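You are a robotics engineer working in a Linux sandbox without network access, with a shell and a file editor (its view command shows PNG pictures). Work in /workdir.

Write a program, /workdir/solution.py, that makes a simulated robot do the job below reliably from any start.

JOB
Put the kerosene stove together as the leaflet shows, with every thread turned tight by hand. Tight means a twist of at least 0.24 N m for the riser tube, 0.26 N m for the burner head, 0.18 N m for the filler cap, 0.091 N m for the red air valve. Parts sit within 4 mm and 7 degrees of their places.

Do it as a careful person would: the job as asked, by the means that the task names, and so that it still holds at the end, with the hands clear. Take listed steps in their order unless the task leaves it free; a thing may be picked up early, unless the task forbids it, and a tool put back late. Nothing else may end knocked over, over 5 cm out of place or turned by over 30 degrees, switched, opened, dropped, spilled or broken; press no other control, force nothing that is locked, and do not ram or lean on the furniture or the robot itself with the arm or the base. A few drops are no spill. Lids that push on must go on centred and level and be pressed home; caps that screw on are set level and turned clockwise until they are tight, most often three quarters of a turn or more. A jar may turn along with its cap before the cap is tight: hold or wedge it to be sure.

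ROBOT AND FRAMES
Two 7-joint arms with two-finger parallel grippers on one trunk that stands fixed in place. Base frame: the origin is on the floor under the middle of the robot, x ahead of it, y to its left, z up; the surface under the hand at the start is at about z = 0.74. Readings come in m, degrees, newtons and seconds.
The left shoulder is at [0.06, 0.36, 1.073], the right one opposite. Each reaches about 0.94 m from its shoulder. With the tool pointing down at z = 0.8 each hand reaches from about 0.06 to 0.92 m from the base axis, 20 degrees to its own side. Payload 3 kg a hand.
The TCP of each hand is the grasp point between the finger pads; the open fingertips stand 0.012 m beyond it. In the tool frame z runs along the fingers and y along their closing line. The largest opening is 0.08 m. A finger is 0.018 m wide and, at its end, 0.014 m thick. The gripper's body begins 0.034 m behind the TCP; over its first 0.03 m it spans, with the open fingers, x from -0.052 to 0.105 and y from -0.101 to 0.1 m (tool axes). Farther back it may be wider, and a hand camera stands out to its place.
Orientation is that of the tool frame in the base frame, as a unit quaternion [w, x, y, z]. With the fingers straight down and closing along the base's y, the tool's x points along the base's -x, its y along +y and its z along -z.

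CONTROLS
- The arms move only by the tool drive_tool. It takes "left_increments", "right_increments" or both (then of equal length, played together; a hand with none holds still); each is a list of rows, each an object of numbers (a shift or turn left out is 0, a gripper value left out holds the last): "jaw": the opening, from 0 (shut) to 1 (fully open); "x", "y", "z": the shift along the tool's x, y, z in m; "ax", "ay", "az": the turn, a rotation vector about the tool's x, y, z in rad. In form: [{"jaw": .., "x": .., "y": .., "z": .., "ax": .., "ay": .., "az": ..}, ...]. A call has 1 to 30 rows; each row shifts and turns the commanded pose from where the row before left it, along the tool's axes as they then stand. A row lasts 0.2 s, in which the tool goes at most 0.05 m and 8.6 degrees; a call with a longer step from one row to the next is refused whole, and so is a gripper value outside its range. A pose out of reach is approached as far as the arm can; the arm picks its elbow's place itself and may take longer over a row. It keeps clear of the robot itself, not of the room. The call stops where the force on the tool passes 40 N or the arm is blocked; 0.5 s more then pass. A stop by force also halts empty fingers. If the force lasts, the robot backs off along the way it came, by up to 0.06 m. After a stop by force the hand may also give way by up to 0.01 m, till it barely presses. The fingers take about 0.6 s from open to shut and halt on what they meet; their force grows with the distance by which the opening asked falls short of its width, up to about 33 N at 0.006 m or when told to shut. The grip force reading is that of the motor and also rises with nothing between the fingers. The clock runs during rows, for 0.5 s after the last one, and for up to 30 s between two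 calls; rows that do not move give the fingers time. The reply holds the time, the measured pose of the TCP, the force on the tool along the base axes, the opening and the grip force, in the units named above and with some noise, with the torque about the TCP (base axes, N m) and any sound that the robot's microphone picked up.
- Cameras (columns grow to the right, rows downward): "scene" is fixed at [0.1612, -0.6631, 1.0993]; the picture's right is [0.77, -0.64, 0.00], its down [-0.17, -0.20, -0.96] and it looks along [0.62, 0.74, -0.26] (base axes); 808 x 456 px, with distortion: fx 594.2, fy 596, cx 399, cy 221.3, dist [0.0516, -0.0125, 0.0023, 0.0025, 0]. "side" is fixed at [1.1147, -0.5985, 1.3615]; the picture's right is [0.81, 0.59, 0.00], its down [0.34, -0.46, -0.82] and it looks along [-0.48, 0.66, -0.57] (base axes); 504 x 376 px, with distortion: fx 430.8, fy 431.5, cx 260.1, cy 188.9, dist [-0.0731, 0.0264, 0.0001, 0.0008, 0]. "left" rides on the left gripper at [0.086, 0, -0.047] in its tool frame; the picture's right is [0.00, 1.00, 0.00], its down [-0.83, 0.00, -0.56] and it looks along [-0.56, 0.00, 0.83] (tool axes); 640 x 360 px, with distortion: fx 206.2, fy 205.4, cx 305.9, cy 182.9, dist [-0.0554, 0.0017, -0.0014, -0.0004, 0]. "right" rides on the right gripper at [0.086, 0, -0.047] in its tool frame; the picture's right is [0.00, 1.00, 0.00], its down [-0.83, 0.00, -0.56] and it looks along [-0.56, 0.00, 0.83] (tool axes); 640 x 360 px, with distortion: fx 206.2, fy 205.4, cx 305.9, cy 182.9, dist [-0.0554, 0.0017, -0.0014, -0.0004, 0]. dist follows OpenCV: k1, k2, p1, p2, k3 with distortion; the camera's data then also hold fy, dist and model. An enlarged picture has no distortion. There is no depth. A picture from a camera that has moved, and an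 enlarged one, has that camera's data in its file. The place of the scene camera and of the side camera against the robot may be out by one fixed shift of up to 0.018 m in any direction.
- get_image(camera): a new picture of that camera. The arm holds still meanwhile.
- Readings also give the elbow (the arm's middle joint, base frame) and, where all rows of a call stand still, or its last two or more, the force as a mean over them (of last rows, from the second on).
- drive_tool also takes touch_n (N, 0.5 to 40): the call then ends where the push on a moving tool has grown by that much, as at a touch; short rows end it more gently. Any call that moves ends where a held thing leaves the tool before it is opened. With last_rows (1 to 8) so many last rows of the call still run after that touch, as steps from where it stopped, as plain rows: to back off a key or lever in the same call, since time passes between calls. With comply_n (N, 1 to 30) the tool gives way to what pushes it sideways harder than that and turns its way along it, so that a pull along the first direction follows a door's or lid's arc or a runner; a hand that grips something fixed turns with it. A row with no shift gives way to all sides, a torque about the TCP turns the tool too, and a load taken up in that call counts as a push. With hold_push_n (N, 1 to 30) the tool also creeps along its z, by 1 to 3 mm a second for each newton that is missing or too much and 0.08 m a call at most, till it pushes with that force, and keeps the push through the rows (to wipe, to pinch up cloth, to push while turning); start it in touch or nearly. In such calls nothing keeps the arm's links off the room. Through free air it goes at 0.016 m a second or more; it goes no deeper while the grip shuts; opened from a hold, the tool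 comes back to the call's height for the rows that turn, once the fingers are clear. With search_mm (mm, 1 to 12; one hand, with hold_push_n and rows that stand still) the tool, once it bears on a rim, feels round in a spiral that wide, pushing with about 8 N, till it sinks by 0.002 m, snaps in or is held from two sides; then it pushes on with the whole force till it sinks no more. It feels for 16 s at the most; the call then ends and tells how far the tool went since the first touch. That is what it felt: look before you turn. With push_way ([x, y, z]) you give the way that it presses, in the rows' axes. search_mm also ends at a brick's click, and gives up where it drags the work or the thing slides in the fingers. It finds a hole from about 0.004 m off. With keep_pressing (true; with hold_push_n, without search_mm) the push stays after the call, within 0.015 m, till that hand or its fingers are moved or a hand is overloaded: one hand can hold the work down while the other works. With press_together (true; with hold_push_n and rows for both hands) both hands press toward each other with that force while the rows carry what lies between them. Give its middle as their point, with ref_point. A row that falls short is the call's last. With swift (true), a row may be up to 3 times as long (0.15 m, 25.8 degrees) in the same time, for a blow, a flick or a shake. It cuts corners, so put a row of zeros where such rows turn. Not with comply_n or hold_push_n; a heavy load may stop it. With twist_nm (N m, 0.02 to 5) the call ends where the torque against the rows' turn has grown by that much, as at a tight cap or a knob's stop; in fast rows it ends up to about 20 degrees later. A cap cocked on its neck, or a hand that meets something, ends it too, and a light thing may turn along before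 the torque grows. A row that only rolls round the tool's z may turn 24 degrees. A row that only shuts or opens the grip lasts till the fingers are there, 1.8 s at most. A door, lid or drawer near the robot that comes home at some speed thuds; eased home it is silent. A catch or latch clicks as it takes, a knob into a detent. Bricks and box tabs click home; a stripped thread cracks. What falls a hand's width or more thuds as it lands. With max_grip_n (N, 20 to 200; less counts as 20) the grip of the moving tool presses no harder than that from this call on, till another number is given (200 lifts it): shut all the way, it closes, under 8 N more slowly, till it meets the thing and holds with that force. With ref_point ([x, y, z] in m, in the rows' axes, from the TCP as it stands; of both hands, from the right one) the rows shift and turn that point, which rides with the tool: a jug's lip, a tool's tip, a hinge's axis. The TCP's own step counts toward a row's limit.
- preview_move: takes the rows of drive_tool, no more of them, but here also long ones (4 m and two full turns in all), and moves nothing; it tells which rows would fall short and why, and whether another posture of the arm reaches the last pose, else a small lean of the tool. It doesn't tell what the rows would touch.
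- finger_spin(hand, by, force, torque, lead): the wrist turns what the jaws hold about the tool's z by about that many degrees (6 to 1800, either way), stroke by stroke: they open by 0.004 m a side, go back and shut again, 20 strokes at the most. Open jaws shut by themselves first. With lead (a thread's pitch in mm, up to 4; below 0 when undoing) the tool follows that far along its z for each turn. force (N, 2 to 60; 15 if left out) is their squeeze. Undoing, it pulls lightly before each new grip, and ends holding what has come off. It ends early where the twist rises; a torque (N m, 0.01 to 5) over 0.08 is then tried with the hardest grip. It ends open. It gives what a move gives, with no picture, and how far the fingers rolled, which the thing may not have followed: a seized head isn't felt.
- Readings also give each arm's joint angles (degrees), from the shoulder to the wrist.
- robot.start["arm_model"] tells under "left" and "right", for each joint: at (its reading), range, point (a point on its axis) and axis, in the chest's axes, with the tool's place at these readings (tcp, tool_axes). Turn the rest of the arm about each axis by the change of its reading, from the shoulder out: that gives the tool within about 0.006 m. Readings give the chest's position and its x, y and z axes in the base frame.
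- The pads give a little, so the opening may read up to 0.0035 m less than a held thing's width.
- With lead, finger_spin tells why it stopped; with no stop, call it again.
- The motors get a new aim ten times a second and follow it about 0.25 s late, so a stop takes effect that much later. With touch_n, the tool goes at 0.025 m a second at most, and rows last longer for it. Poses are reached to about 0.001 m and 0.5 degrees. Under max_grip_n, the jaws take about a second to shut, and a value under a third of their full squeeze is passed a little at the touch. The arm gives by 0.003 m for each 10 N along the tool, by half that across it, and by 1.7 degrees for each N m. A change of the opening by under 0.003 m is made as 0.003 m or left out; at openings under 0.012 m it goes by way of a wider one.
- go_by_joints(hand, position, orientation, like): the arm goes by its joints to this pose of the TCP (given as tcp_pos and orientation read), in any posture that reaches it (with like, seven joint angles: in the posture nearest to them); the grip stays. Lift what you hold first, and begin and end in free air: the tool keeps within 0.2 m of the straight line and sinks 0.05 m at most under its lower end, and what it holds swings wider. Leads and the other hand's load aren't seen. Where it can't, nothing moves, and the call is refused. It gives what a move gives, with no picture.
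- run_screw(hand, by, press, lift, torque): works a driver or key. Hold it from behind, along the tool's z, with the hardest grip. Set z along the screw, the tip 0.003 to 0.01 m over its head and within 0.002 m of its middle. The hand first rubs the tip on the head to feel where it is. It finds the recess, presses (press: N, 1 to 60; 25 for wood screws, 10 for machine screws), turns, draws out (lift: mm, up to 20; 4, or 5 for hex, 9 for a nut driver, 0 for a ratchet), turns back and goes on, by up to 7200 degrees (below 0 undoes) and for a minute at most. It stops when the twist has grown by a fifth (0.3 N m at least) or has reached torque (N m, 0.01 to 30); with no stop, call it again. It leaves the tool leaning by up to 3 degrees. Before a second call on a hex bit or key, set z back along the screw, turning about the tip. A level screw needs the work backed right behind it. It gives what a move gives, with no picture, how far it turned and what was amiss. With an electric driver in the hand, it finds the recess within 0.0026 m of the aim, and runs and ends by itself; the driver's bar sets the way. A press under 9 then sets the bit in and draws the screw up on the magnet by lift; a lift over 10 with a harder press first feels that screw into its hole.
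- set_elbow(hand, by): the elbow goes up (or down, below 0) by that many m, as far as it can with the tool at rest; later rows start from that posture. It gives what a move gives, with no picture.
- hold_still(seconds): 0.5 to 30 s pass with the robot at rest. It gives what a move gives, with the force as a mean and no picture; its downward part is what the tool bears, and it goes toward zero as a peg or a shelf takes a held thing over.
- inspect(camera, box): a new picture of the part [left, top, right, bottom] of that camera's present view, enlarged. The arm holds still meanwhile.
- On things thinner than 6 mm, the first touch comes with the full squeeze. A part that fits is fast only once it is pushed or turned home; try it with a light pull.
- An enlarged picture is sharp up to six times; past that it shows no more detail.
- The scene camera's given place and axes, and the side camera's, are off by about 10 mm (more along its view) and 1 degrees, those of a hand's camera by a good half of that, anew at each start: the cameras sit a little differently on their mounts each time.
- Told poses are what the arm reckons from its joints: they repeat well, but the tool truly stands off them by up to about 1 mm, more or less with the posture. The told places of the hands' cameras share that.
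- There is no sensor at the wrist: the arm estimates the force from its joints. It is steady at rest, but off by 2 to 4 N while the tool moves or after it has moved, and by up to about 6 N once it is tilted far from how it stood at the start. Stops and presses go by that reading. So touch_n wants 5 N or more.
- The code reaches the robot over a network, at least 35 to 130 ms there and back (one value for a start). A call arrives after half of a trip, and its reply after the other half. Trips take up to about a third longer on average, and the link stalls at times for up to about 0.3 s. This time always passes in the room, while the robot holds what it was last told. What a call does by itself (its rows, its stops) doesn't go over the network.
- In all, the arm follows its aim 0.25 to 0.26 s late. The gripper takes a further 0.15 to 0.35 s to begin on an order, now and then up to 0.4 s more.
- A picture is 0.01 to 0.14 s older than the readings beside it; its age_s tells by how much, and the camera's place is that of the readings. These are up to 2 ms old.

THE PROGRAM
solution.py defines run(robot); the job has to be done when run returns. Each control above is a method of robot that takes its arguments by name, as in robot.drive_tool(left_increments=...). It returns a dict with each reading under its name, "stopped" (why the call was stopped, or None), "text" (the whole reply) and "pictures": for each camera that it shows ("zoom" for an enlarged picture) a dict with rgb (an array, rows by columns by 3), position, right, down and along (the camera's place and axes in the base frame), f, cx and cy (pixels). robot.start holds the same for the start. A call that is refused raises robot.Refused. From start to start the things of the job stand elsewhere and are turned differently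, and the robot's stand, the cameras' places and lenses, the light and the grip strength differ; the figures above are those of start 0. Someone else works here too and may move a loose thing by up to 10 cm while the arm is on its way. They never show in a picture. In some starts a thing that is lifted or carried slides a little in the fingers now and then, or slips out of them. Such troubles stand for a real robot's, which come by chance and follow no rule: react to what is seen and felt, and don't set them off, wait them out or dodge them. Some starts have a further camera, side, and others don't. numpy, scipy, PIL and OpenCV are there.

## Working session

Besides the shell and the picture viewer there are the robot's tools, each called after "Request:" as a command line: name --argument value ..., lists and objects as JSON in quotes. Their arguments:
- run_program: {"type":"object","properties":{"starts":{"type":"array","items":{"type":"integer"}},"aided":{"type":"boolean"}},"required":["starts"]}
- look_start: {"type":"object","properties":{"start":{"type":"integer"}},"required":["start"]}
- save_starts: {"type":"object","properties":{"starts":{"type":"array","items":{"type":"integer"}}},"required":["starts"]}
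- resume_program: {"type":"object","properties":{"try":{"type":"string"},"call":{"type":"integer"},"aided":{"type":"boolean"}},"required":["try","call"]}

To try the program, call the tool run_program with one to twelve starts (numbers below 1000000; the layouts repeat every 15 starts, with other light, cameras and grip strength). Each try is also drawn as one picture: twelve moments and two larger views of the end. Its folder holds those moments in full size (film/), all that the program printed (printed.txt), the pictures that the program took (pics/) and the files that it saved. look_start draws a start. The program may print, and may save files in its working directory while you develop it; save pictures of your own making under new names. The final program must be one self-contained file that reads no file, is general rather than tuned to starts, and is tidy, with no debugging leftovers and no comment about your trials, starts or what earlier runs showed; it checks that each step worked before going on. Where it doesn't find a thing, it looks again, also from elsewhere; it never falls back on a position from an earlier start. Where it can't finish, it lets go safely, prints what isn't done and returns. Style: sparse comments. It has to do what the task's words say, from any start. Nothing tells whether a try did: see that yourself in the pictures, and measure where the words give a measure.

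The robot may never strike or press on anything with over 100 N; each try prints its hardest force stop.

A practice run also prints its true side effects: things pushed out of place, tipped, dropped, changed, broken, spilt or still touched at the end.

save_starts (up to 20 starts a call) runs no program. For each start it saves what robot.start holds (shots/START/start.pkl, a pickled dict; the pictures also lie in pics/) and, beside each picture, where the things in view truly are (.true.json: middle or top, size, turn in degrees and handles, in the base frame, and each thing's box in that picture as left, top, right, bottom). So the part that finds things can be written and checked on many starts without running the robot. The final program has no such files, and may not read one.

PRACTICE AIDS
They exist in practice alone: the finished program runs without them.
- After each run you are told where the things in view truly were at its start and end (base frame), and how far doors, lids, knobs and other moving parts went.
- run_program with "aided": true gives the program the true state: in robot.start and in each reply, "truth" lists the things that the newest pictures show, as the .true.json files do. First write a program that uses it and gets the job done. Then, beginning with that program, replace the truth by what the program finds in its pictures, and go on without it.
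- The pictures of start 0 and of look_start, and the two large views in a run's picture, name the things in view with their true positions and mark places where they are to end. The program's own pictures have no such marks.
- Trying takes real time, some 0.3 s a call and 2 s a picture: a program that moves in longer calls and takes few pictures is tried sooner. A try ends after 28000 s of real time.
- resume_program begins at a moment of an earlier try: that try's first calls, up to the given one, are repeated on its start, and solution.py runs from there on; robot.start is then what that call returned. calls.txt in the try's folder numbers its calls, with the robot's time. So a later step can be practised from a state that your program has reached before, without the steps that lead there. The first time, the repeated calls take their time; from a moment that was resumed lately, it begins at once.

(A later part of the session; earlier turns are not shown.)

View /workdir/runs/041_start133/film.png

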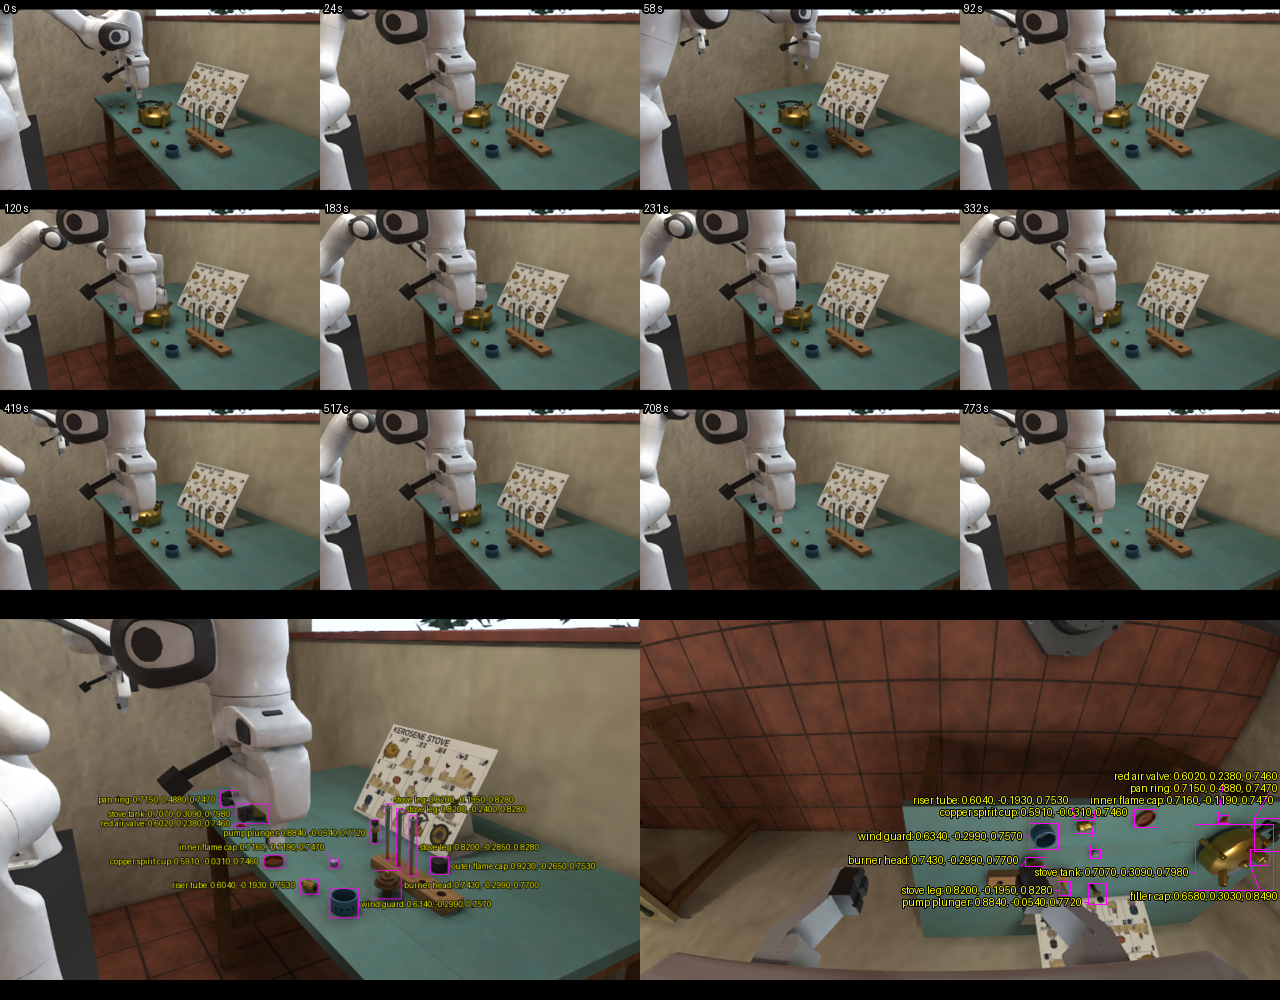

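```bash
cd /workdir && sed -n 250,462p runs/041_start133/calls.txt | cut -c1-170
```

```text
250 441.1 s drive_tool
251 443.2 s drive_tool
252 444.4 s drive_tool
253 445.6 s drive_tool
254 447.2 s drive_tool
255 448.0 s drive_tool
256 450.4 s drive_tool
257 453.6 s drive_tool
258 454.7 s go_by_joints
259 455.5 s drive_tool
260 456.6 s drive_tool
261 456.7 s inspect
262 458.4 s drive_tool
263 459.9 s drive_tool
264 461.5 s drive_tool
265 462.5 s drive_tool
266 464.0 s drive_tool
267 465.2 s drive_tool
268 465.2 s inspect
269 466.5 s go_by_joints
270 468.0 s go_by_joints
271 468.7 s go_by_joints
272 469.9 s drive_tool
273 471.0 s drive_tool
274 471.1 s get_image
275 471.3 s inspect
276 473.0 s inspect
277 474.6 s inspect
278 476.2 s inspect
279 483.0 s go_by_joints
280 486.7 s drive_tool
281 487.5 s go_by_joints
282 488.6 s drive_tool
283 489.8 s drive_tool
284 489.9 s get_image
285 490.1 s inspect
286 492.6 s go_by_joints
287 495.1 s go_by_joints
288 495.9 s go_by_joints
289 497.0 s drive_tool
290 498.2 s drive_tool
291 498.2 s get_image
292 498.4 s inspect
293 499.4 s inspect
294 501.6 s go_by_joints
295 502.3 s go_by_joints
296 503.5 s drive_tool
297 503.5 s get_image
298 503.7 s inspect
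299 508.8 s go_by_joints
300 516.7 s drive_tool
301 517.5 s go_by_joints
302 518.7 s drive_tool
303 519.8 s drive_tool
304 519.9 s get_image
305 520.0 s inspect
306 521.4 s drive_tool
307 522.5 s drive_tool
308 524.5 s drive_tool
309 525.6 s drive_tool
310 526.8 s drive_tool
311 528.4 s drive_tool
312 529.9 s drive_tool
313 531.1 s drive_tool
314 536.0 s drive_tool
315 537.6 s drive_tool
316 539.0 s drive_tool
317 540.0 s drive_tool
318 541.5 s drive_tool
319 542.7 s drive_tool
320 542.8 s inspect
321 544.4 s go_by_joints
322 546.3 s go_by_joints
323 548.7 s go_by_joints
324 549.4 s go_by_joints
325 551.5 s go_by_joints
326 553.5 s go_by_joints
327 555.5 s go_by_joints
328 566.1 s drive_tool
329 566.9 s go_by_joints
330 568.0 s drive_tool
331 569.2 s drive_tool
332 569.2 s get_image
333 569.4 s inspect
334 570.4 s inspect
335 572.1 s go_by_joints
336 575.3 s go_by_joints
337 578.5 s go_by_joints
338 579.3 s go_by_joints
339 580.4 s drive_tool
340 581.6 s drive_tool
341 581.6 s get_image
342 581.8 s inspect
343 582.7 s inspect
344 583.9 s inspect
345 596.0 s go_by_joints
346 597.9 s go_by_joints
347 598.7 s go_by_joints
348 601.1 s go_by_joints
349 602.8 s go_by_joints
350 604.4 s go_by_joints
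351 605.9 s go_by_joints
352 616.6 s drive_tool
353 617.5 s go_by_joints
354 618.6 s drive_tool
355 619.8 s drive_tool
356 619.8 s get_image
357 620.0 s inspect
358 622.3 s inspect
359 623.1 s inspect
360 623.6 s inspect
361 625.0 s drive_tool
362 626.2 s drive_tool
363 627.4 s drive_tool
364 629.3 s drive_tool
365 631.0 s drive_tool
366 631.8 s drive_tool
367 634.1 s drive_tool
368 636.4 s drive_tool
369 637.9 s drive_tool
370 639.0 s drive_tool
371 639.1 s inspect
372 640.9 s drive_tool
373 642.7 s drive_tool
374 643.9 s drive_tool
375 645.0 s drive_tool
376 646.6 s drive_tool
377 647.7 s drive_tool
378 647.8 s inspect
379 649.0 s go_by_joints
380 651.7 s go_by_joints
381 652.5 s go_by_joints
382 653.6 s drive_tool
383 654.8 s drive_tool
384 654.8 s get_image
385 655.0 s inspect
386 656.8 s inspect
387 658.4 s inspect
388 659.8 s inspect
389 665.1 s go_by_joints
390 665.9 s go_by_joints
391 666.6 s drive_tool
392 667.8 s drive_tool
393 667.8 s get_image
394 667.9 s inspect
395 669.3 s drive_tool
396 670.5 s drive_tool
397 671.6 s drive_tool
398 673.6 s drive_tool
399 674.8 s drive_tool
400 676.3 s drive_tool
401 677.9 s drive_tool
402 679.4 s drive_tool
403 685.4 s drive_tool
404 686.9 s drive_tool
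405 688.5 s drive_tool
406 689.6 s drive_tool
407 691.2 s drive_tool
408 692.4 s drive_tool
409 692.4 s inspect
410 694.6 s go_by_joints
411 698.1 s drive_tool
412 698.9 s go_by_joints
413 699.9 s drive_tool
414 701.0 s drive_tool
415 701.1 s get_image
416 701.3 s inspect
417 703.9 s go_by_joints
418 705.4 s go_by_joints
419 706.9 s go_by_joints
420 707.7 s go_by_joints
421 709.0 s drive_tool
422 710.2 s drive_tool
423 710.2 s get_image
424 710.4 s inspect
425 714.6 s go_by_joints
426 722.8 s drive_tool
427 723.5 s go_by_joints
428 724.9 s drive_tool
429 726.0 s drive_tool
430 726.1 s get_image
431 726.1 s inspect
432 727.6 s drive_tool
433 729.5 s drive_tool
434 730.7 s drive_tool
435 732.2 s drive_tool
436 733.8 s drive_tool
437 735.0 s drive_tool
438 738.3 s drive_tool
439 739.9 s drive_tool
440 741.7 s drive_tool
441 742.9 s drive_tool
442 744.5 s drive_tool
443 745.6 s drive_tool
444 745.7 s inspect
445 751.2 s go_by_joints
446 752.7 s go_by_joints
447 756.1 s drive_tool
448 757.0 s go_by_joints
449 758.2 s drive_tool
450 759.4 s drive_tool
451 759.4 s get_image
452 759.6 s inspect
453 762.2 s go_by_joints
454 764.5 s go_by_joints
455 765.2 s go_by_joints
456 766.4 s drive_tool
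457 767.5 s drive_tool
458 767.6 s get_image
459 767.7 s inspect
460 770.5 s go_by_joints
461 772.3 s go_by_joints
462 773.1 s go_by_joints
```

```bash
cd /workdir && cat src/g_world.py
```

```text
# ---------------------------------------------------------------- what is on the table

LIKELY, SURE = 1.15, 1.45  # how well a picture has to match a thing


def leaning(T):
    """The poses that a leg may have with its foot in a hole of the block."""
    return [pose(T[:3, 3], rot(w)) for w in grid([7.6 * DEG, 7.6 * DEG, 0], 1.5 * DEG)]


def sparse(model, count=40):
    return model.cloud[::len(model.cloud) // count + 1]


def round_patch(radius):
    points = grid([radius, radius, 0], 0.01)
    return points[norm(points) < radius]


def all_round(low, high, width):
    return tuple((low, high, width, a, 0, 0) for a in range(0, 180, 15))


class Thing:
    """`grips`: the stretches of its axis where the pads may hold it, as (from, to, width) in mm and, for a thing
    that is not round, the turn of the grip in degrees and its x and y."""

    def __init__(self, name, model, *grips, topples=True):
        self.name, self.model, self.grips = name, model, grips
        self.fixtures = ()  # models of what is fast on it, in its frame
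        self.rests = sorted(model.rests, key=lambda T: -T[2, 2]) if topples else [EYE]
        self.local = None  # its pose in the room or, where it has one, on its base
        self.base = None
        self.certainty = 0.0
        self.dropped = False  # it may lean or lie on something
        self.finished = False
        self.failures = collections.Counter()  # by hand and kind of grasp
        self.mirages = []  # places where it seemed to be and was not

    @property
    def T(self):
        if self.base is None:
            return self.local
        return None if self.base.T is None else self.base.T @ self.local

    @T.setter
    def T(self, T):
        self.local = T if self.base is None else inv(self.base.T) @ T

    @property
    def fitted(self):
        return self.base is not None and self.base.model is TANK

    def attach(self, base):
        T, self.base, self.finished = self.T, base, False
        self.T = T

    @property
    def grasps(self):
        return grasps(self.model, self.grips, *self.fixtures)

    def doubts(self, arm, some):
        return np.array([0.6 * self.failures[arm.side, g.kind] for g in some])

    def missed_at(self, point):
        return any(norm(point - place) < 0.025 for place in self.mirages)

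    def rolled(self, poses):
        """The valve rolls on its hub until a wing dips to the table. Its pose is kept as if the wings were level."""
        rolls = (0, -8, 8, -16, 16, -23, 23) if self.model is VALVE else (0,)
        return [T @ spin(a * DEG) for T in poses for a in rolls]

    def at_rest(self, T):
        """The pose with the roll taken out that a lying thing may have about its axis."""
        if abs(T[2, 2]) > 0.5:
            return T
        return T @ spin(wrap(heading(T[2, :2]) - np.pi / 2, np.pi))

    def lookalikes(self):
        """Poses on the table for which the present one may have been mistaken."""
        axis, radius = self.T[:3, 2], self.model.radius
        if abs(axis[2]) > 0.9:
            return [pose([*self.middle[:2], TABLE]) @ rest for rest in self.rests if rest[2, 2] * axis[2] < -0.9]
        slides = grid([0.7 * radius, 0, 0], 0.012)[:, :1] * axis * [1, 1, 0]
        return self.rolled([shifted(turned(self.T, EZ * a, self.middle), slide) for a in (0, np.pi) for slide in slides])

    @property
    def sunk(self):
        return TABLE - apply(self.T, self.model.cloud)[:, 2].min()

    @property
    def middle(self):
        return apply(self.T, self.model.centre)

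    @property
    def upright(self):
        return self.T[2, 2] > np.cos(12 * DEG)


class World:
    def __init__(self):
        self.tank = Thing('tank', TANK, *all_round(78.8, 88.8, 28), topples=False)
        self.handle = None  # the part, screwed tight, by which the tank is held once its boss is covered
        self.strainer = Thing('strainer', STRAINER, (14, 23, 21), (0, 14, 14.1))
        self.filler_cap = Thing('filler cap', FILLER_CAP, (0, 22.5, 32.7))
        self.valve = Thing('air valve', VALVE, (0, 9, 11.6, 0, 0, 0), (8.8, 13, 27.7, 90, 0, 0))
        self.valve.rests = self.valve.rests[:3:2]  # it doesn't stay on the edge of a wing
        self.plunger = Thing('plunger', PLUNGER, (52.2, 61.8, 18.9), (32, 40.1, 24))
        self.riser = Thing('riser tube', RISER, (0.7, 26.2, 25.8))
        self.cup = Thing('spirit cup', SPIRIT_CUP, (0, 12, 50.2))
        self.burner = Thing('burner head', BURNER, (33, 42.5, 47.1), (30, 33, 58.2), (44, 48.5, 31), (0, 20, 18.6))
        self.inner_cap = Thing('inner flame cap', INNER_CAP, (0, 13.6, 21))
        self.outer_cap = Thing('outer flame cap', OUTER_CAP, (0, 25.4, 39.4))
        self.guard = Thing('wind guard', WIND_GUARD, (0, 33.3, 57.4))
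        self.guard.rests = self.guard.rests[:2]  # it looks the same upside down
        self.legs = [Thing(f'leg {k + 1}', LEG, (70, 146, 9.2), (50, 105, 9.2), (15, 55, 9.2)) for k in range(3)]
        self.ring = Thing('pan ring', PAN_RING, *((0, 9.6, 41.6, a, 0, 57.3) for a in (0, 120, 240)),
                          *((0, 9.6, 18.8, a, 0, 69.1) for a in range(30, 390, 60)))
        self.block = Thing('block', BLOCK, *((6, 26.5, 60, 0, x, 0) for x in (35, 60, 85, 110)), topples=False)
        self.leaflet = Thing('leaflet', LEAFLET, topples=False)
        self.things = [self.leaflet, self.block, self.tank, self.strainer, self.filler_cap, self.valve, self.plunger, self.riser,
                       self.cup, self.burner, self.inner_cap, self.outer_cap, self.guard, *self.legs, self.ring]
        for leg, slot in zip(self.legs, SLOTS):
            leg.base, leg.local, leg.rests = self.block, slot, leg.rests[1:]  # it doesn't stand by itself
        self.top = np.zeros((0, 2))  # outline of the table's top, as far as it has been seen
        self.leaflet_views, self.leaflet_votes = [], 0.0
        self.haunts = {}  # for the tank or the block, while it is lost: a lid over all places where it may be

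    def hold_tank_by(self, part):
        (low, high, width), z = part.grips[0], part.local[2, 3] / MM
        self.handle, self.tank.grips = part, all_round(z + low, z + high, width)
        self.tank.fixtures += (Model(*(s.moved(part.local) for s in part.model.solids)),)

    def known(self, *skip):
        return [t for t in self.things if t.T is not None and t not in skip]

    def missing(self):
        return [t for t in self.things if t.local is None]

    def doubtful(self):
        return [t for t in self.things[1:] if t.local is None or not t.base and t.certainty < SURE]

    def solids(self, *skip):
        return [(t.model, t.T) for t in self.known(*skip)]

    def cloud(self, *skip):
        lids = [lid for thing, lid in self.haunts.items() if thing.T is None]
        return np.concatenate([np.zeros((0, 3)), *lids] + [apply(T, model.cloud) for model, T in self.solids(*skip)])

    def stove(self, *skip):
        """The tank and the parts on it as one model."""
        parts = [t for t in self.things if t.fitted and t not in skip]
        return Model(*TANK.solids, *(s.moved(t.local) for t in parts for s in t.model.solids), folds=1) if parts else TANK

    def group(self, *things):
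        """The things with all that stands on them."""
        return [t for t in self.things if t in things or t.base in things]

    def inset(self, points):
        """How far the points are inside the table's edges."""
        planes = ConvexHull(self.top).equations
        return -(np.asarray(points)[..., :2] @ planes[:, :2].T + planes[:, 2]).max(-1)

    def forget(self, thing):
        if thing in (self.tank, self.block) and thing.T is not None:
            top = max(apply(t.T, t.model.corners)[:, 2].max() for t in self.group(thing))
            self.haunts[thing] = round_patch(thing.model.radius + 0.1) + [*thing.middle[:2], top]
        thing.base = thing.local = None

    def refute(self, thing):
        """Forgets a thing that is not where it seemed to be."""
        thing.mirages.append(thing.middle)
        self.forget(thing)

    def table_in(self, view):
        """Masks of a whole picture: the bare table, and all within its outline."""
        table = view.likeness('table') > 0.25
        _, labels, stats, _ = cv2.connectedComponentsWithStats(cv2.erode(np.uint8(table), np.ones((3, 3), np.uint8)))
        sure = np.isin(labels, 1 + np.flatnonzero(stats[1:, cv2.CC_STAT_AREA] > 2500))
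        if not sure.any():
            return table, sure
        rim = cv2.convexHull(np.int32(np.argwhere(sure)[:, ::-1]))[:, 0]
        seen = view.on_level(rim, TABLE)[:, :2]
        self.top = np.r_[self.top, seen[norm(seen - view.eye[:2]) < 0.7]]
        return table, cv2.fillConvexPoly(np.zeros(table.shape, np.uint8), rim, 1) > 0

    def find_leaflet(self, view):
        """Adds the picture to the evidence for where the leaflet leans: paper on the board, table at its foot."""
        table, area = self.table_in(view)
        free = ~grown(covered(view, view.blinds), 3)
        paper = (view.likeness('paper') * area - 1.5 * table) * free
        board = np.array([(s * 0.19, y, s * 0.265) for s in (0.02, 0.06, 0.12, 0.2, 0.3, 0.45) for y in np.linspace(-0.2, 0.2, 11)])
        foot = board[:11] * EY - 0.008 * EX
        places, yaws = grid([0.12, 0.4, 0], 0.01) + [1.0, 0, TABLE], np.arange(-33, 34, 3) * DEG
        self.leaflet_views.append(view)
        self.leaflet_votes += np.array([lookup(view, paper, apply(spin(a), board) + places[:, None]).sum(1)
                                        + 2 * lookup(view, table * free, apply(spin(a), foot) + places[:, None]).sum(1) for a in yaws])
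        a, p = np.unravel_index(self.leaflet_votes.argmax(), self.leaflet_votes.shape)
        if self.leaflet_votes[a, p] > 28:
            slack = [0.01, 0.01, 1e-4, 1e-4, 1e-4, 0.04]
            self.leaflet.T = refine(self.leaflet_views, LEAFLET, pose(places[p]) @ spin(yaws[a]), slack, widths=(4, 3, 2, 1.3))[0]
        dbg('leaflet', self.leaflet_votes[a, p], places[p], yaws[a] / DEG, self.leaflet.T is not None and (self.leaflet.T[:3, 3] / MM, heading(self.leaflet.T[:3, 0]) / DEG))  #D

    def explore(self, view, thing, guesses, reach):
        """The pose in which the thing, resting on the table or on others, best fits the picture; and how well."""
        model, others, cloud = thing.model, self.solids(thing), self.cloud(thing, self.leaflet)
        tree, relief = cKDTree(cloud), Relief(cloud)

        def afloat(T):
            points = apply(T, sparse(model, 150))
            over_others = max(tree.query(points)[0].min() - 4 * MM, relief.gaps(EYE[None], points, [0])[0, 0], 0)
            return min(points[:, 2].min() - TABLE, over_others)

        T, edges = explore(view, model, guesses, reach, others, lambda T: abs(afloat(T)))
        share, colours = colour_fit(view, model, T, others)
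        twin = any(t.model is model and norm(t.middle - apply(T, model.centre)) < 0.02 for t in self.known(thing))
        twin = twin or within(apply(T, model.cloud), others).mean() > 0.2
        dbg('explore', thing.name, round(edges, 2), np.round([share, colours], 2), round(afloat(T) / MM), twin, apply(T, model.centre) / MM, T[:3, 2], TRUTH(thing), view=(view, [(model, T)], others))  #D
        if share < 0.45 or colours < 0.4 or abs(afloat(T)) > 0.012 or twin:
            return T, 0.0
        sight = unit(apply(T, model.centre) - view.eye)  # the distance is what the picture tells least well
        return shifted(T, sight * afloat(T) / max(-sight[2], 0.5)), edges

    def blobs(self, view):
        """Patches of a whole picture that are neither table nor a known thing, largest first."""
        table, area = self.table_in(view)
        strange = area & ~table & ~grown(covered(view, self.solids() + view.blinds, 2), 4)
        count, labels = cv2.connectedComponents(cv2.morphologyEx(np.uint8(strange), cv2.MORPH_OPEN, np.ones((3, 3), np.uint8)))
        out = []
        for k in range(1, count):
            points = view.on_level(np.argwhere(labels == k)[:, ::-1], TABLE + 0.01)
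            middle = np.median(points, 0)
            size = len(points) * view.pixel_size(middle) ** 2
            if size > 70 * MM ** 2 and norm(middle - view.eye) < 0.62:
                out.append((size, points))
        return [points for _, points in sorted(out, key=lambda b: -b[0])]

    def recognise(self, view, blob, things):
        """Which of the things the blob is: a list of (certainty, thing, pose), best first."""
        others = self.solids()
        known = covered(view, others + view.blinds, 4) > 0
        near = np.zeros(known.shape, np.uint8)
        for pixel in np.round(view.project(blob[::len(blob) // 3000 + 1])).astype(int):
            cv2.circle(near, tuple(map(int, pixel)), int(5 * MM / view.pixel_size(blob.mean(0))) + 2, 1, -1)
        odd = (1 - view.likeness('table')) * near * ~known
        gains = {p: view.likeness(p) * odd for p in PAINTS}
        total = max(odd.sum(), 1.0)
        models = {thing: self.stove() if thing is self.tank else thing.model for thing in things}
        rough = [(*self.match_colours(view, blob, model, rest, gains, known), thing, model) for thing, model in models.items()
                 if max(gains[s.paint].sum() for s in model.solids) > 0.15 * total
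                 for rest in (thing.rests if thing.dropped or thing is not self.ring else thing.rests[:1])]
        rough.sort(key=lambda r: -r[0])
        out = []
        for gain, guesses, thing, model in rough[:6]:
            if gain > max(0.45 * rough[0][0], 0):
                reach, tilt = max(4 * MM, 0.07 * model.radius), (0.05 if thing is self.tank else 0.015)
                slack = [reach, reach, 1.5 * MM, tilt, tilt, 0.15]
                T, edges = locate([view], model, thing.rolled(guesses), [reach, reach, 0], slack, others)
                if thing is self.tank:
                    T, edges = best_third(view, model, T, slack, others)
                share, colours = colour_fit(view, model, T, others)
                points, _, area = sample(view, model, T)
                explains = min(lookup(view, odd, points).sum() * area / total, 1.0)
                if edges > 0.25 and colours > 0.4 and share > 0.45:
                    out.append((edges + 0.5 * colours + 0.7 * explains + 0.06 * (T[2, 2] > 0.9), thing, thing.at_rest(T)))
        return sorted(out, key=lambda r: -r[0])

    @staticmethod
    def match_colours(view, blob, model, rest, gains, known):
        """Slides the model over the blob at all turns. Returns the best gain and the poses that come near it."""
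        period = 2 * np.pi if abs(rest[2, 2]) < 0.99 else 2 * np.pi / model.folds if model.folds else 0
        rest = shifted(rest, -apply(rest, model.centre) * [1, 1, 0])
        spread = view.on_level(view.project(blob), TABLE + apply(rest, model.centre)[2])
        low, high = np.percentile(spread, [1, 99], axis=0)
        step = max(model.radius / 3.5, norm(high - low) / 25)
        found = []
        for yaw in np.arange(0, period, 12 * DEG) if period else [0.0]:
            T = pose([*(low + high)[:2] / 2, TABLE]) @ spin(yaw) @ rest
            points, paints, area = sample(view, model, T, 120)
            best, gain = np.zeros(3), 0.0
            for shifts in grid([*((high - low)[:2] / 2 + step), 0], step), grid([step, step, 0], step / 3.01):
                moved = points + (best + shifts)[:, None]
                scores = sum(lookup(view, gains[p], moved[:, paints == p]).sum(1) for p in set(paints))
                scores = area * (scores - 0.35 * (~lookup(view, known, moved, True)).sum(1))
                best, gain = best + shifts[scores.argmax()], scores.max()
            found.append((gain, shifted(T, best)))
        best = max(gain for gain, _ in found)
        finer = np.arange(-5, 6, 2) * DEG if model.radius > 0.06 and period else [0.0]
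        return best, [turned(T, EZ * a, apply(T, model.centre)) for gain, T in found if gain >= best - 0.2 * abs(best) for a in finer]

    def learn(self, view, blob):
        """Names the blob if it can. A better match takes a name over from a worse one."""
        loose = [t for t in self.things[1:] if not t.base and (t.T is None or t not in (self.tank, self.block, *self.legs))]
        for certainty, thing, T in self.recognise(view, blob, loose)[:1]:
            if certainty > max(LIKELY if thing.T is None else thing.certainty, SURE * thing.missed_at(apply(T, thing.model.centre))):
                thing.T, thing.certainty = T, certainty
                return thing
        return None
```

View /workdir/runs/041_start130/film.png

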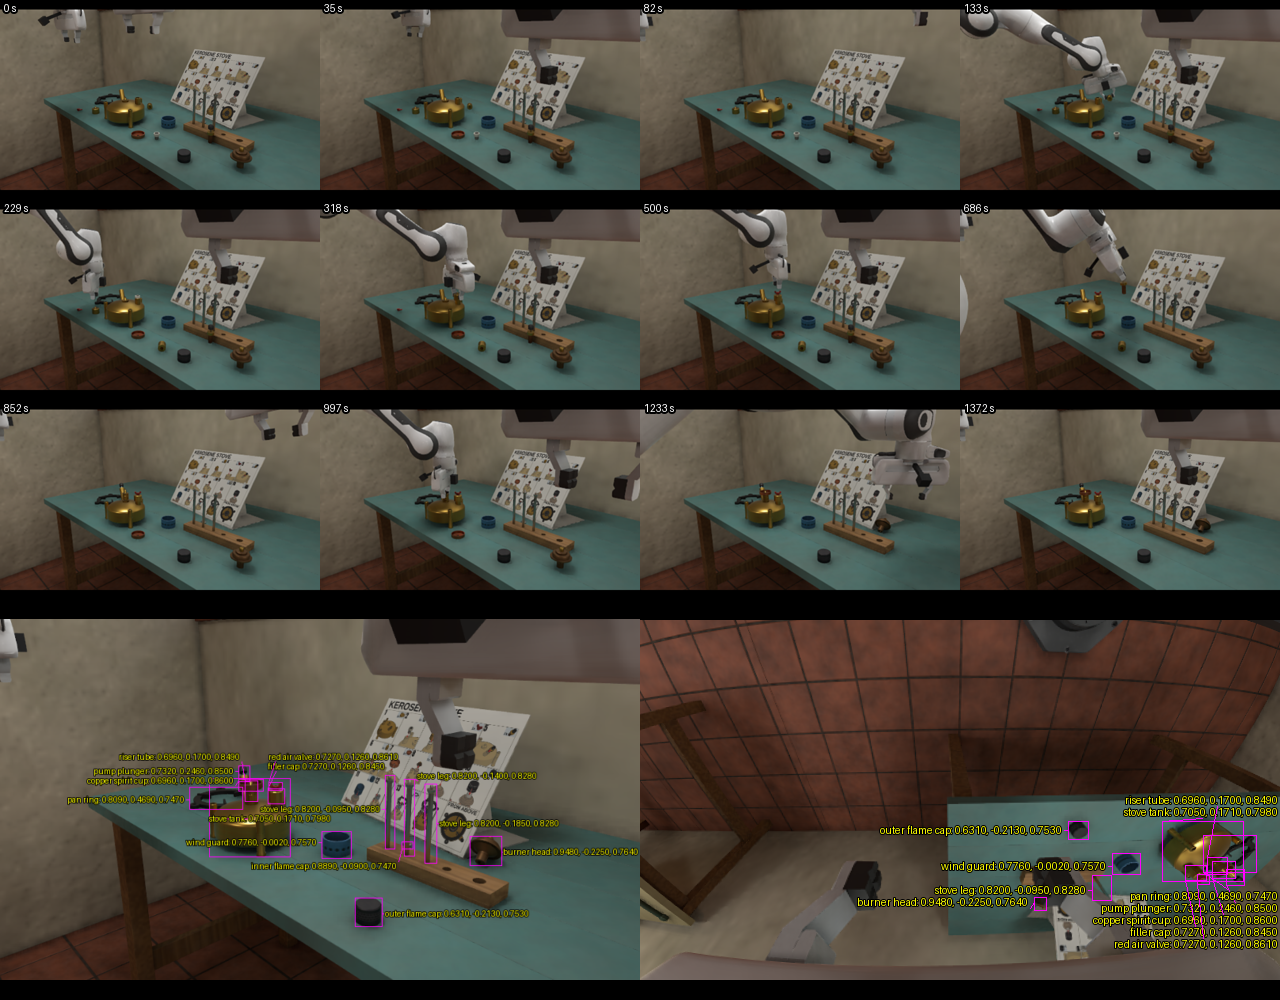

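```bash
cd /workdir && cat dev/offline.py dev/t_drop.py tools/par.sh; cat dev/rec.py; sed -n 1,60p dev/probe.py
```

```text
exec(open('/workdir/tools/lib.py').read())
import time
NAMES={'stove tank':'tank','fuel strainer':'strainer','pump plunger':'plunger','copper spirit cup':'cup','inner flame cap':'inner_cap','outer flame cap':'outer_cap','wind guard':'guard','pan ring':'ring','filler cap':'filler_cap','red air valve':'valve','riser tube':'riser','burner head':'burner'}
def truth(s):
    out={}
    for f in glob.glob(f'/workdir/shots/{s}/pics/*.true.json'):
        for t in json.load(open(f))['things']: out[(t['name'],tuple(t['centre']))]=t
    return list(out.values())
class FakeRobot:
    def __init__(s,n): s.start=pickle.load(open(f'/workdir/shots/{n}/start.pkl','rb'))
def make_job(n,seed=0):
    rng=np.random.default_rng(seed*100+n)
    job=Job(FakeRobot(n)); w=job.world; tr=truth(n)
    for t in tr:
        if t['name'] in NAMES:
            th=getattr(w,NAMES[t['name']]); m=th.model
            rest=min(th.rests,key=lambda T:abs(np.arccos(np.clip(T[2,2],-1,1))/DEG-t['tilt']))
            T=spin(t['yaw']*DEG if t['tilt']<20 else rng.uniform(0,6.28))@rest
            th.T=shifted(T,(np.array(t['centre'])-apply(T,(m.low+m.high)/2))*[1,1,0]+EZ*TABLE)
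    legs=[t for t in tr if t['name']=='stove leg']; a=legs[0]['yaw']*DEG
    p=np.mean([t['centre'] for t in legs],0)
    if len(legs)<3: print('legs missing',n)
    w.block.T=pose([*(p+bearing(a)*0.055)[:2],TABLE])@spin(a)
    for l,s in zip(w.legs,SLOTS): l.T=w.block.T@s
    w.leaflet.T=pose([0.975,0.05,TABLE])
    w.top=np.array([(0.551,-.65),(0.551,.65),(1.25,.65),(1.25,-.65)])
    for t in w.things:
        if t.T is None: print('missing',n,t.name)
    return job
def from_ck(path,n=0):
    g=dict(globals()); exec(open('/workdir/dev/probe.py').read().split('def load(')[1].split('def resume')[0].join(['def load(','']),g); g['CALLS']=[0]
    return g['load'](None.__class__ and type('R',(),dict(start={}))(),path)

Thing.fixtures=()

Job.finished=property(lambda s:{t for t in s.steps if t.finished})
# offline: drops the part of a step somewhere on the table and sees whether the planner copes
__name__='x'; exec(open('/workdir/dev/t_job.py').read())
def cks(run):
    out={}
    for p in sorted(glob.glob(f'/workdir/runs/032_start{run}/ck/*.pkl'),key=lambda p:int(p.split('/')[-1][:-4])):
        tag=pickle.load(open(p,'rb'))['tag']
        if tag.startswith('carry_out'): out[tag[10:]]=p
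    return out
def case(seed):
    rng=np.random.default_rng(seed); run=87+seed%12; C=cks(run); name=list(C)[(seed//12*5+seed)%len(C)]
    job=from_ck(C[name]); w=job.world; step=next(s for s in job.steps.values() if s.part.name==name); part=step.part
    if part.T is None: return None
    a,b=part.middle,job.seat(step)[:3,3]; part.base=None; tree=cKDTree(w.cloud(part))
    rests=[r for r in part.rests if part is not w.ring or r[2,2]>.9]
    for k in range(500):
        p=(a+(b-a)*rng.uniform(0.2,1)+rng.normal(0,.06,3))*[1,1,0]; R=spin(rng.uniform(0,6.28))@rests[rng.integers(len(rests))]
        T=shifted(R,p-apply(R,part.model.centre)*[1,1,0]+EZ*TABLE); P=apply(T,part.model.cloud)
        if tree.query(P)[0].min()>3*MM and not within(P,w.solids(part)).any() and p[0]>.56 and P[:,0].max()<w.leaflet.T[0,3]-.02: break
    part.T=T; part.dropped=True
    return job,step,f'{seed} r{run} {name} at {(p[:2]/MM).round()} tilt {np.arccos(np.clip(T[2,2],-1,1))/DEG:.0f} tank {norm(p[:2]-w.tank.T[:2,3])/MM:.0f}'
if len(sys.argv)>1 and sys.argv[0].endswith('t_drop.py'):
  for seed in map(int,sys.argv[1:]):
    c=case(seed)
    if c:
        job,step,text=c; LOG.clear(); t0=time.time(); Job.tighten=lambda *a:None
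        ok=_p(job,job.carry_out,step,tries=1) and _p(job,job.return_block,tries=1)
        print('ok  ' if ok else 'FAIL',text,f'{time.time()-t0:.0f}s','; '.join(LOG),flush=True)
#!/bin/bash
# par.sh script args...: runs the script on two cores, half of the arguments each
export OMP_NUM_THREADS=1 OPENBLAS_NUM_THREADS=1; s=$1; shift; A=(); B=(); i=0
for x in "$@"; do if ((i++%2)); then B+=($x); else A+=($x); fi; done
timeout ${TMO:-550} python3 $s "${A[@]}" > /tmp/a.txt 2>&1 & timeout ${TMO:-550} python3 $s "${B[@]}" > /tmp/b.txt 2>&1; wait; cat /tmp/a.txt /tmp/b.txt


# dev: log and overlays
import pickle, time, os, re
np.set_printoptions(precision=2,suppress=True,linewidth=200,legacy='1.25')
CALLS=[0]; CLOCK=[0]; T0=time.time(); NV=[0]
_call=Arm.call
def _count(self,control,**k):
    r=_call(self,control,**k); CALLS[0]+=1; CLOCK[0]=r.get('clock',CLOCK[0]); return r
Arm.call=_count
def dbg(*a,view=None):
    tag=''
    if view:
        v,things,others=view; NV[0]+=1; tag=f'[v{NV[0]}]'; os.makedirs('v',exist_ok=True)
        im=(255*(v.rgb[:,:,::-1]/255.)**0.75).astype('uint8')
        for m,T in things:
            for u,w in outline(v,m,T,others,7)[1]: cv2.circle(im,(int(round(u*4)),int(round(w*4))),4,(255,0,255),-1,cv2.LINE_AA,2)
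        cv2.imwrite(f'v/{NV[0]}.jpg',im)
        with open(f'v/{NV[0]}.pkl','wb') as f: pickle.dump(dict(rgb=v.rgb,T=v.T,tool=v.tool,f=v.f,c=v.c,dist=v.dist,tone=v.table_tone,things=[T for m,T in things],others=[(MODELNAME(m),T) for m,T in others],name=MODELNAME(things[0][0]),opening=OPEN[0]),f)
    with open('log.txt','a') as f: print(re.sub(r' +',' ',' '.join(map(str,(f'#{CALLS[0]} {CLOCK[0]:.0f}s/{time.time()-T0:.0f}',*a,tag)))).replace('[ ','[').replace('array',''),file=f)
MODELNAME=lambda m: next((k for k,v in globals().items() if v is m),None)
OPEN=[0]
_view=Arm.view
def _rec(self,p): OPEN[0]=self.opening; return _view(self,p)
Arm.view=_rec
TRUE={}; TN={'tank':'stove tank','strainer':'fuel strainer','plunger':'pump plunger','spirit cup':'copper spirit cup','air valve':'red air valve'}
_call2=Arm.call
def _truth(self,control,**k):
    r=_call2(self,control,**k); seen={}
    for t in r.get('truth') or []: seen.setdefault(t['name'],[]).append((*np.round(np.array(t['centre'])*1000).astype(int).tolist(),t['tilt']))
    TRUE.update(seen); return r
Arm.call=_truth
TRUTH=lambda t: TRUE.get('stove leg' if t.name.startswith('leg') else TN.get(t.name,t.name))


Job.finished=property(lambda s:{t for t in s.steps if t.finished})
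def _probe(self, *a):
    pass
Job.probe = _probe
_drive=Arm.call
def _stops(self,control,**k):
    r=_drive(self,control,**k); s=r.get('stopped')
    extra=[l for l in r['text'].split('\n') if re.search('sound|crack|thud|click|heard',l,re.I)]
    if extra or s and not re.search('torque grew|force on the tool changed',s): dbg('STOP',control,s,*extra)
    return r
Arm.call=_stops
def save(job,tag):
    w=job.world; os.makedirs('ck',exist_ok=True)
    st=dict(tag=tag,things=[(t.local,t.base and t.base.name,t.certainty) for t in w.things],top=w.top,tight=[t.name for t in job.finished],home=job.block_home,arm=job.arm.side,out=[a.side for a in job.out],
            arms={s:(a.mount,a.table_tone,a.offset,a.lens) for s,a in job.arms.items()},readings={k:v for k,v in job.arm.readings.items() if k not in('pictures','truth')},calls=CALLS[0],told={s:a.told for s,a in job.arms.items()},dropped=[t.dropped for t in w.things])
    pickle.dump(st,open(f'ck/{CALLS[0]}.pkl','wb')); dbg('CHECKPOINT',tag)
_p = Job.persist
def _persist(s,task,*a,tries=0):
    if not s.held: save(s,task.__name__+' '+(a[0].part.name if a and isinstance(a[0],Step) else ''))
    return _p(s,task,*a,tries=min(tries or 9,TRIES))
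TRIES=9
Job.persist=_persist
_t=Job.tighten
def _tighten(s,step): save(s,'tighten '+step.part.name); return _t(s,step)
Job.tighten=_tighten
def load(robot,path):
    st=pickle.load(open(path,'rb')); CALLS[0]=st['calls']
    real=robot.start
    class Proxy:
        start=dict(st['readings'],pictures={s:v[3] for s,v in st['arms'].items()})
        def __getattr__(self,k): return getattr(robot,k)
    job=Job(Proxy()); w=job.world; by={t.name:t for t in w.things}
    for t,(local,base,c) in zip(w.things,st['things']): t.local,t.base,t.certainty=local,by.get(base),c
    w.top=st['top']; w.leaflet_views=[None]*4; [setattr(by[n],'finished',True) for n in st['tight']]; job.block_home=st['home']
    job.arm=job.arms[st['arm']]; job.out={job.arms[s] for s in st['out']}
    for s,(m,tone,off,_) in st['arms'].items(): a=job.arms[s]; a.mount,a.table_tone,a.offset=m,tone,off; a.told=st.get('told',{}).get(s,MOUNT)
    for t,d in zip(w.things,st.get('dropped',[])): t.dropped=d
    for t in (w.riser,w.burner):
        if t in job.finished: w.hold_tank_by(t)
    return job
def resume(robot,path,last=None):
    job=load(robot,path)
    for step in job.steps.values():
        if step.part not in job.finished and not job.persist(job.carry_out,step) or step.part.name==last: break
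    else:
        if job.block_home is not None: job.persist(job.return_block)
        job.persist(job.park)
    print([s.part.name for s in job.steps.values() if s.part not in job.finished])
```

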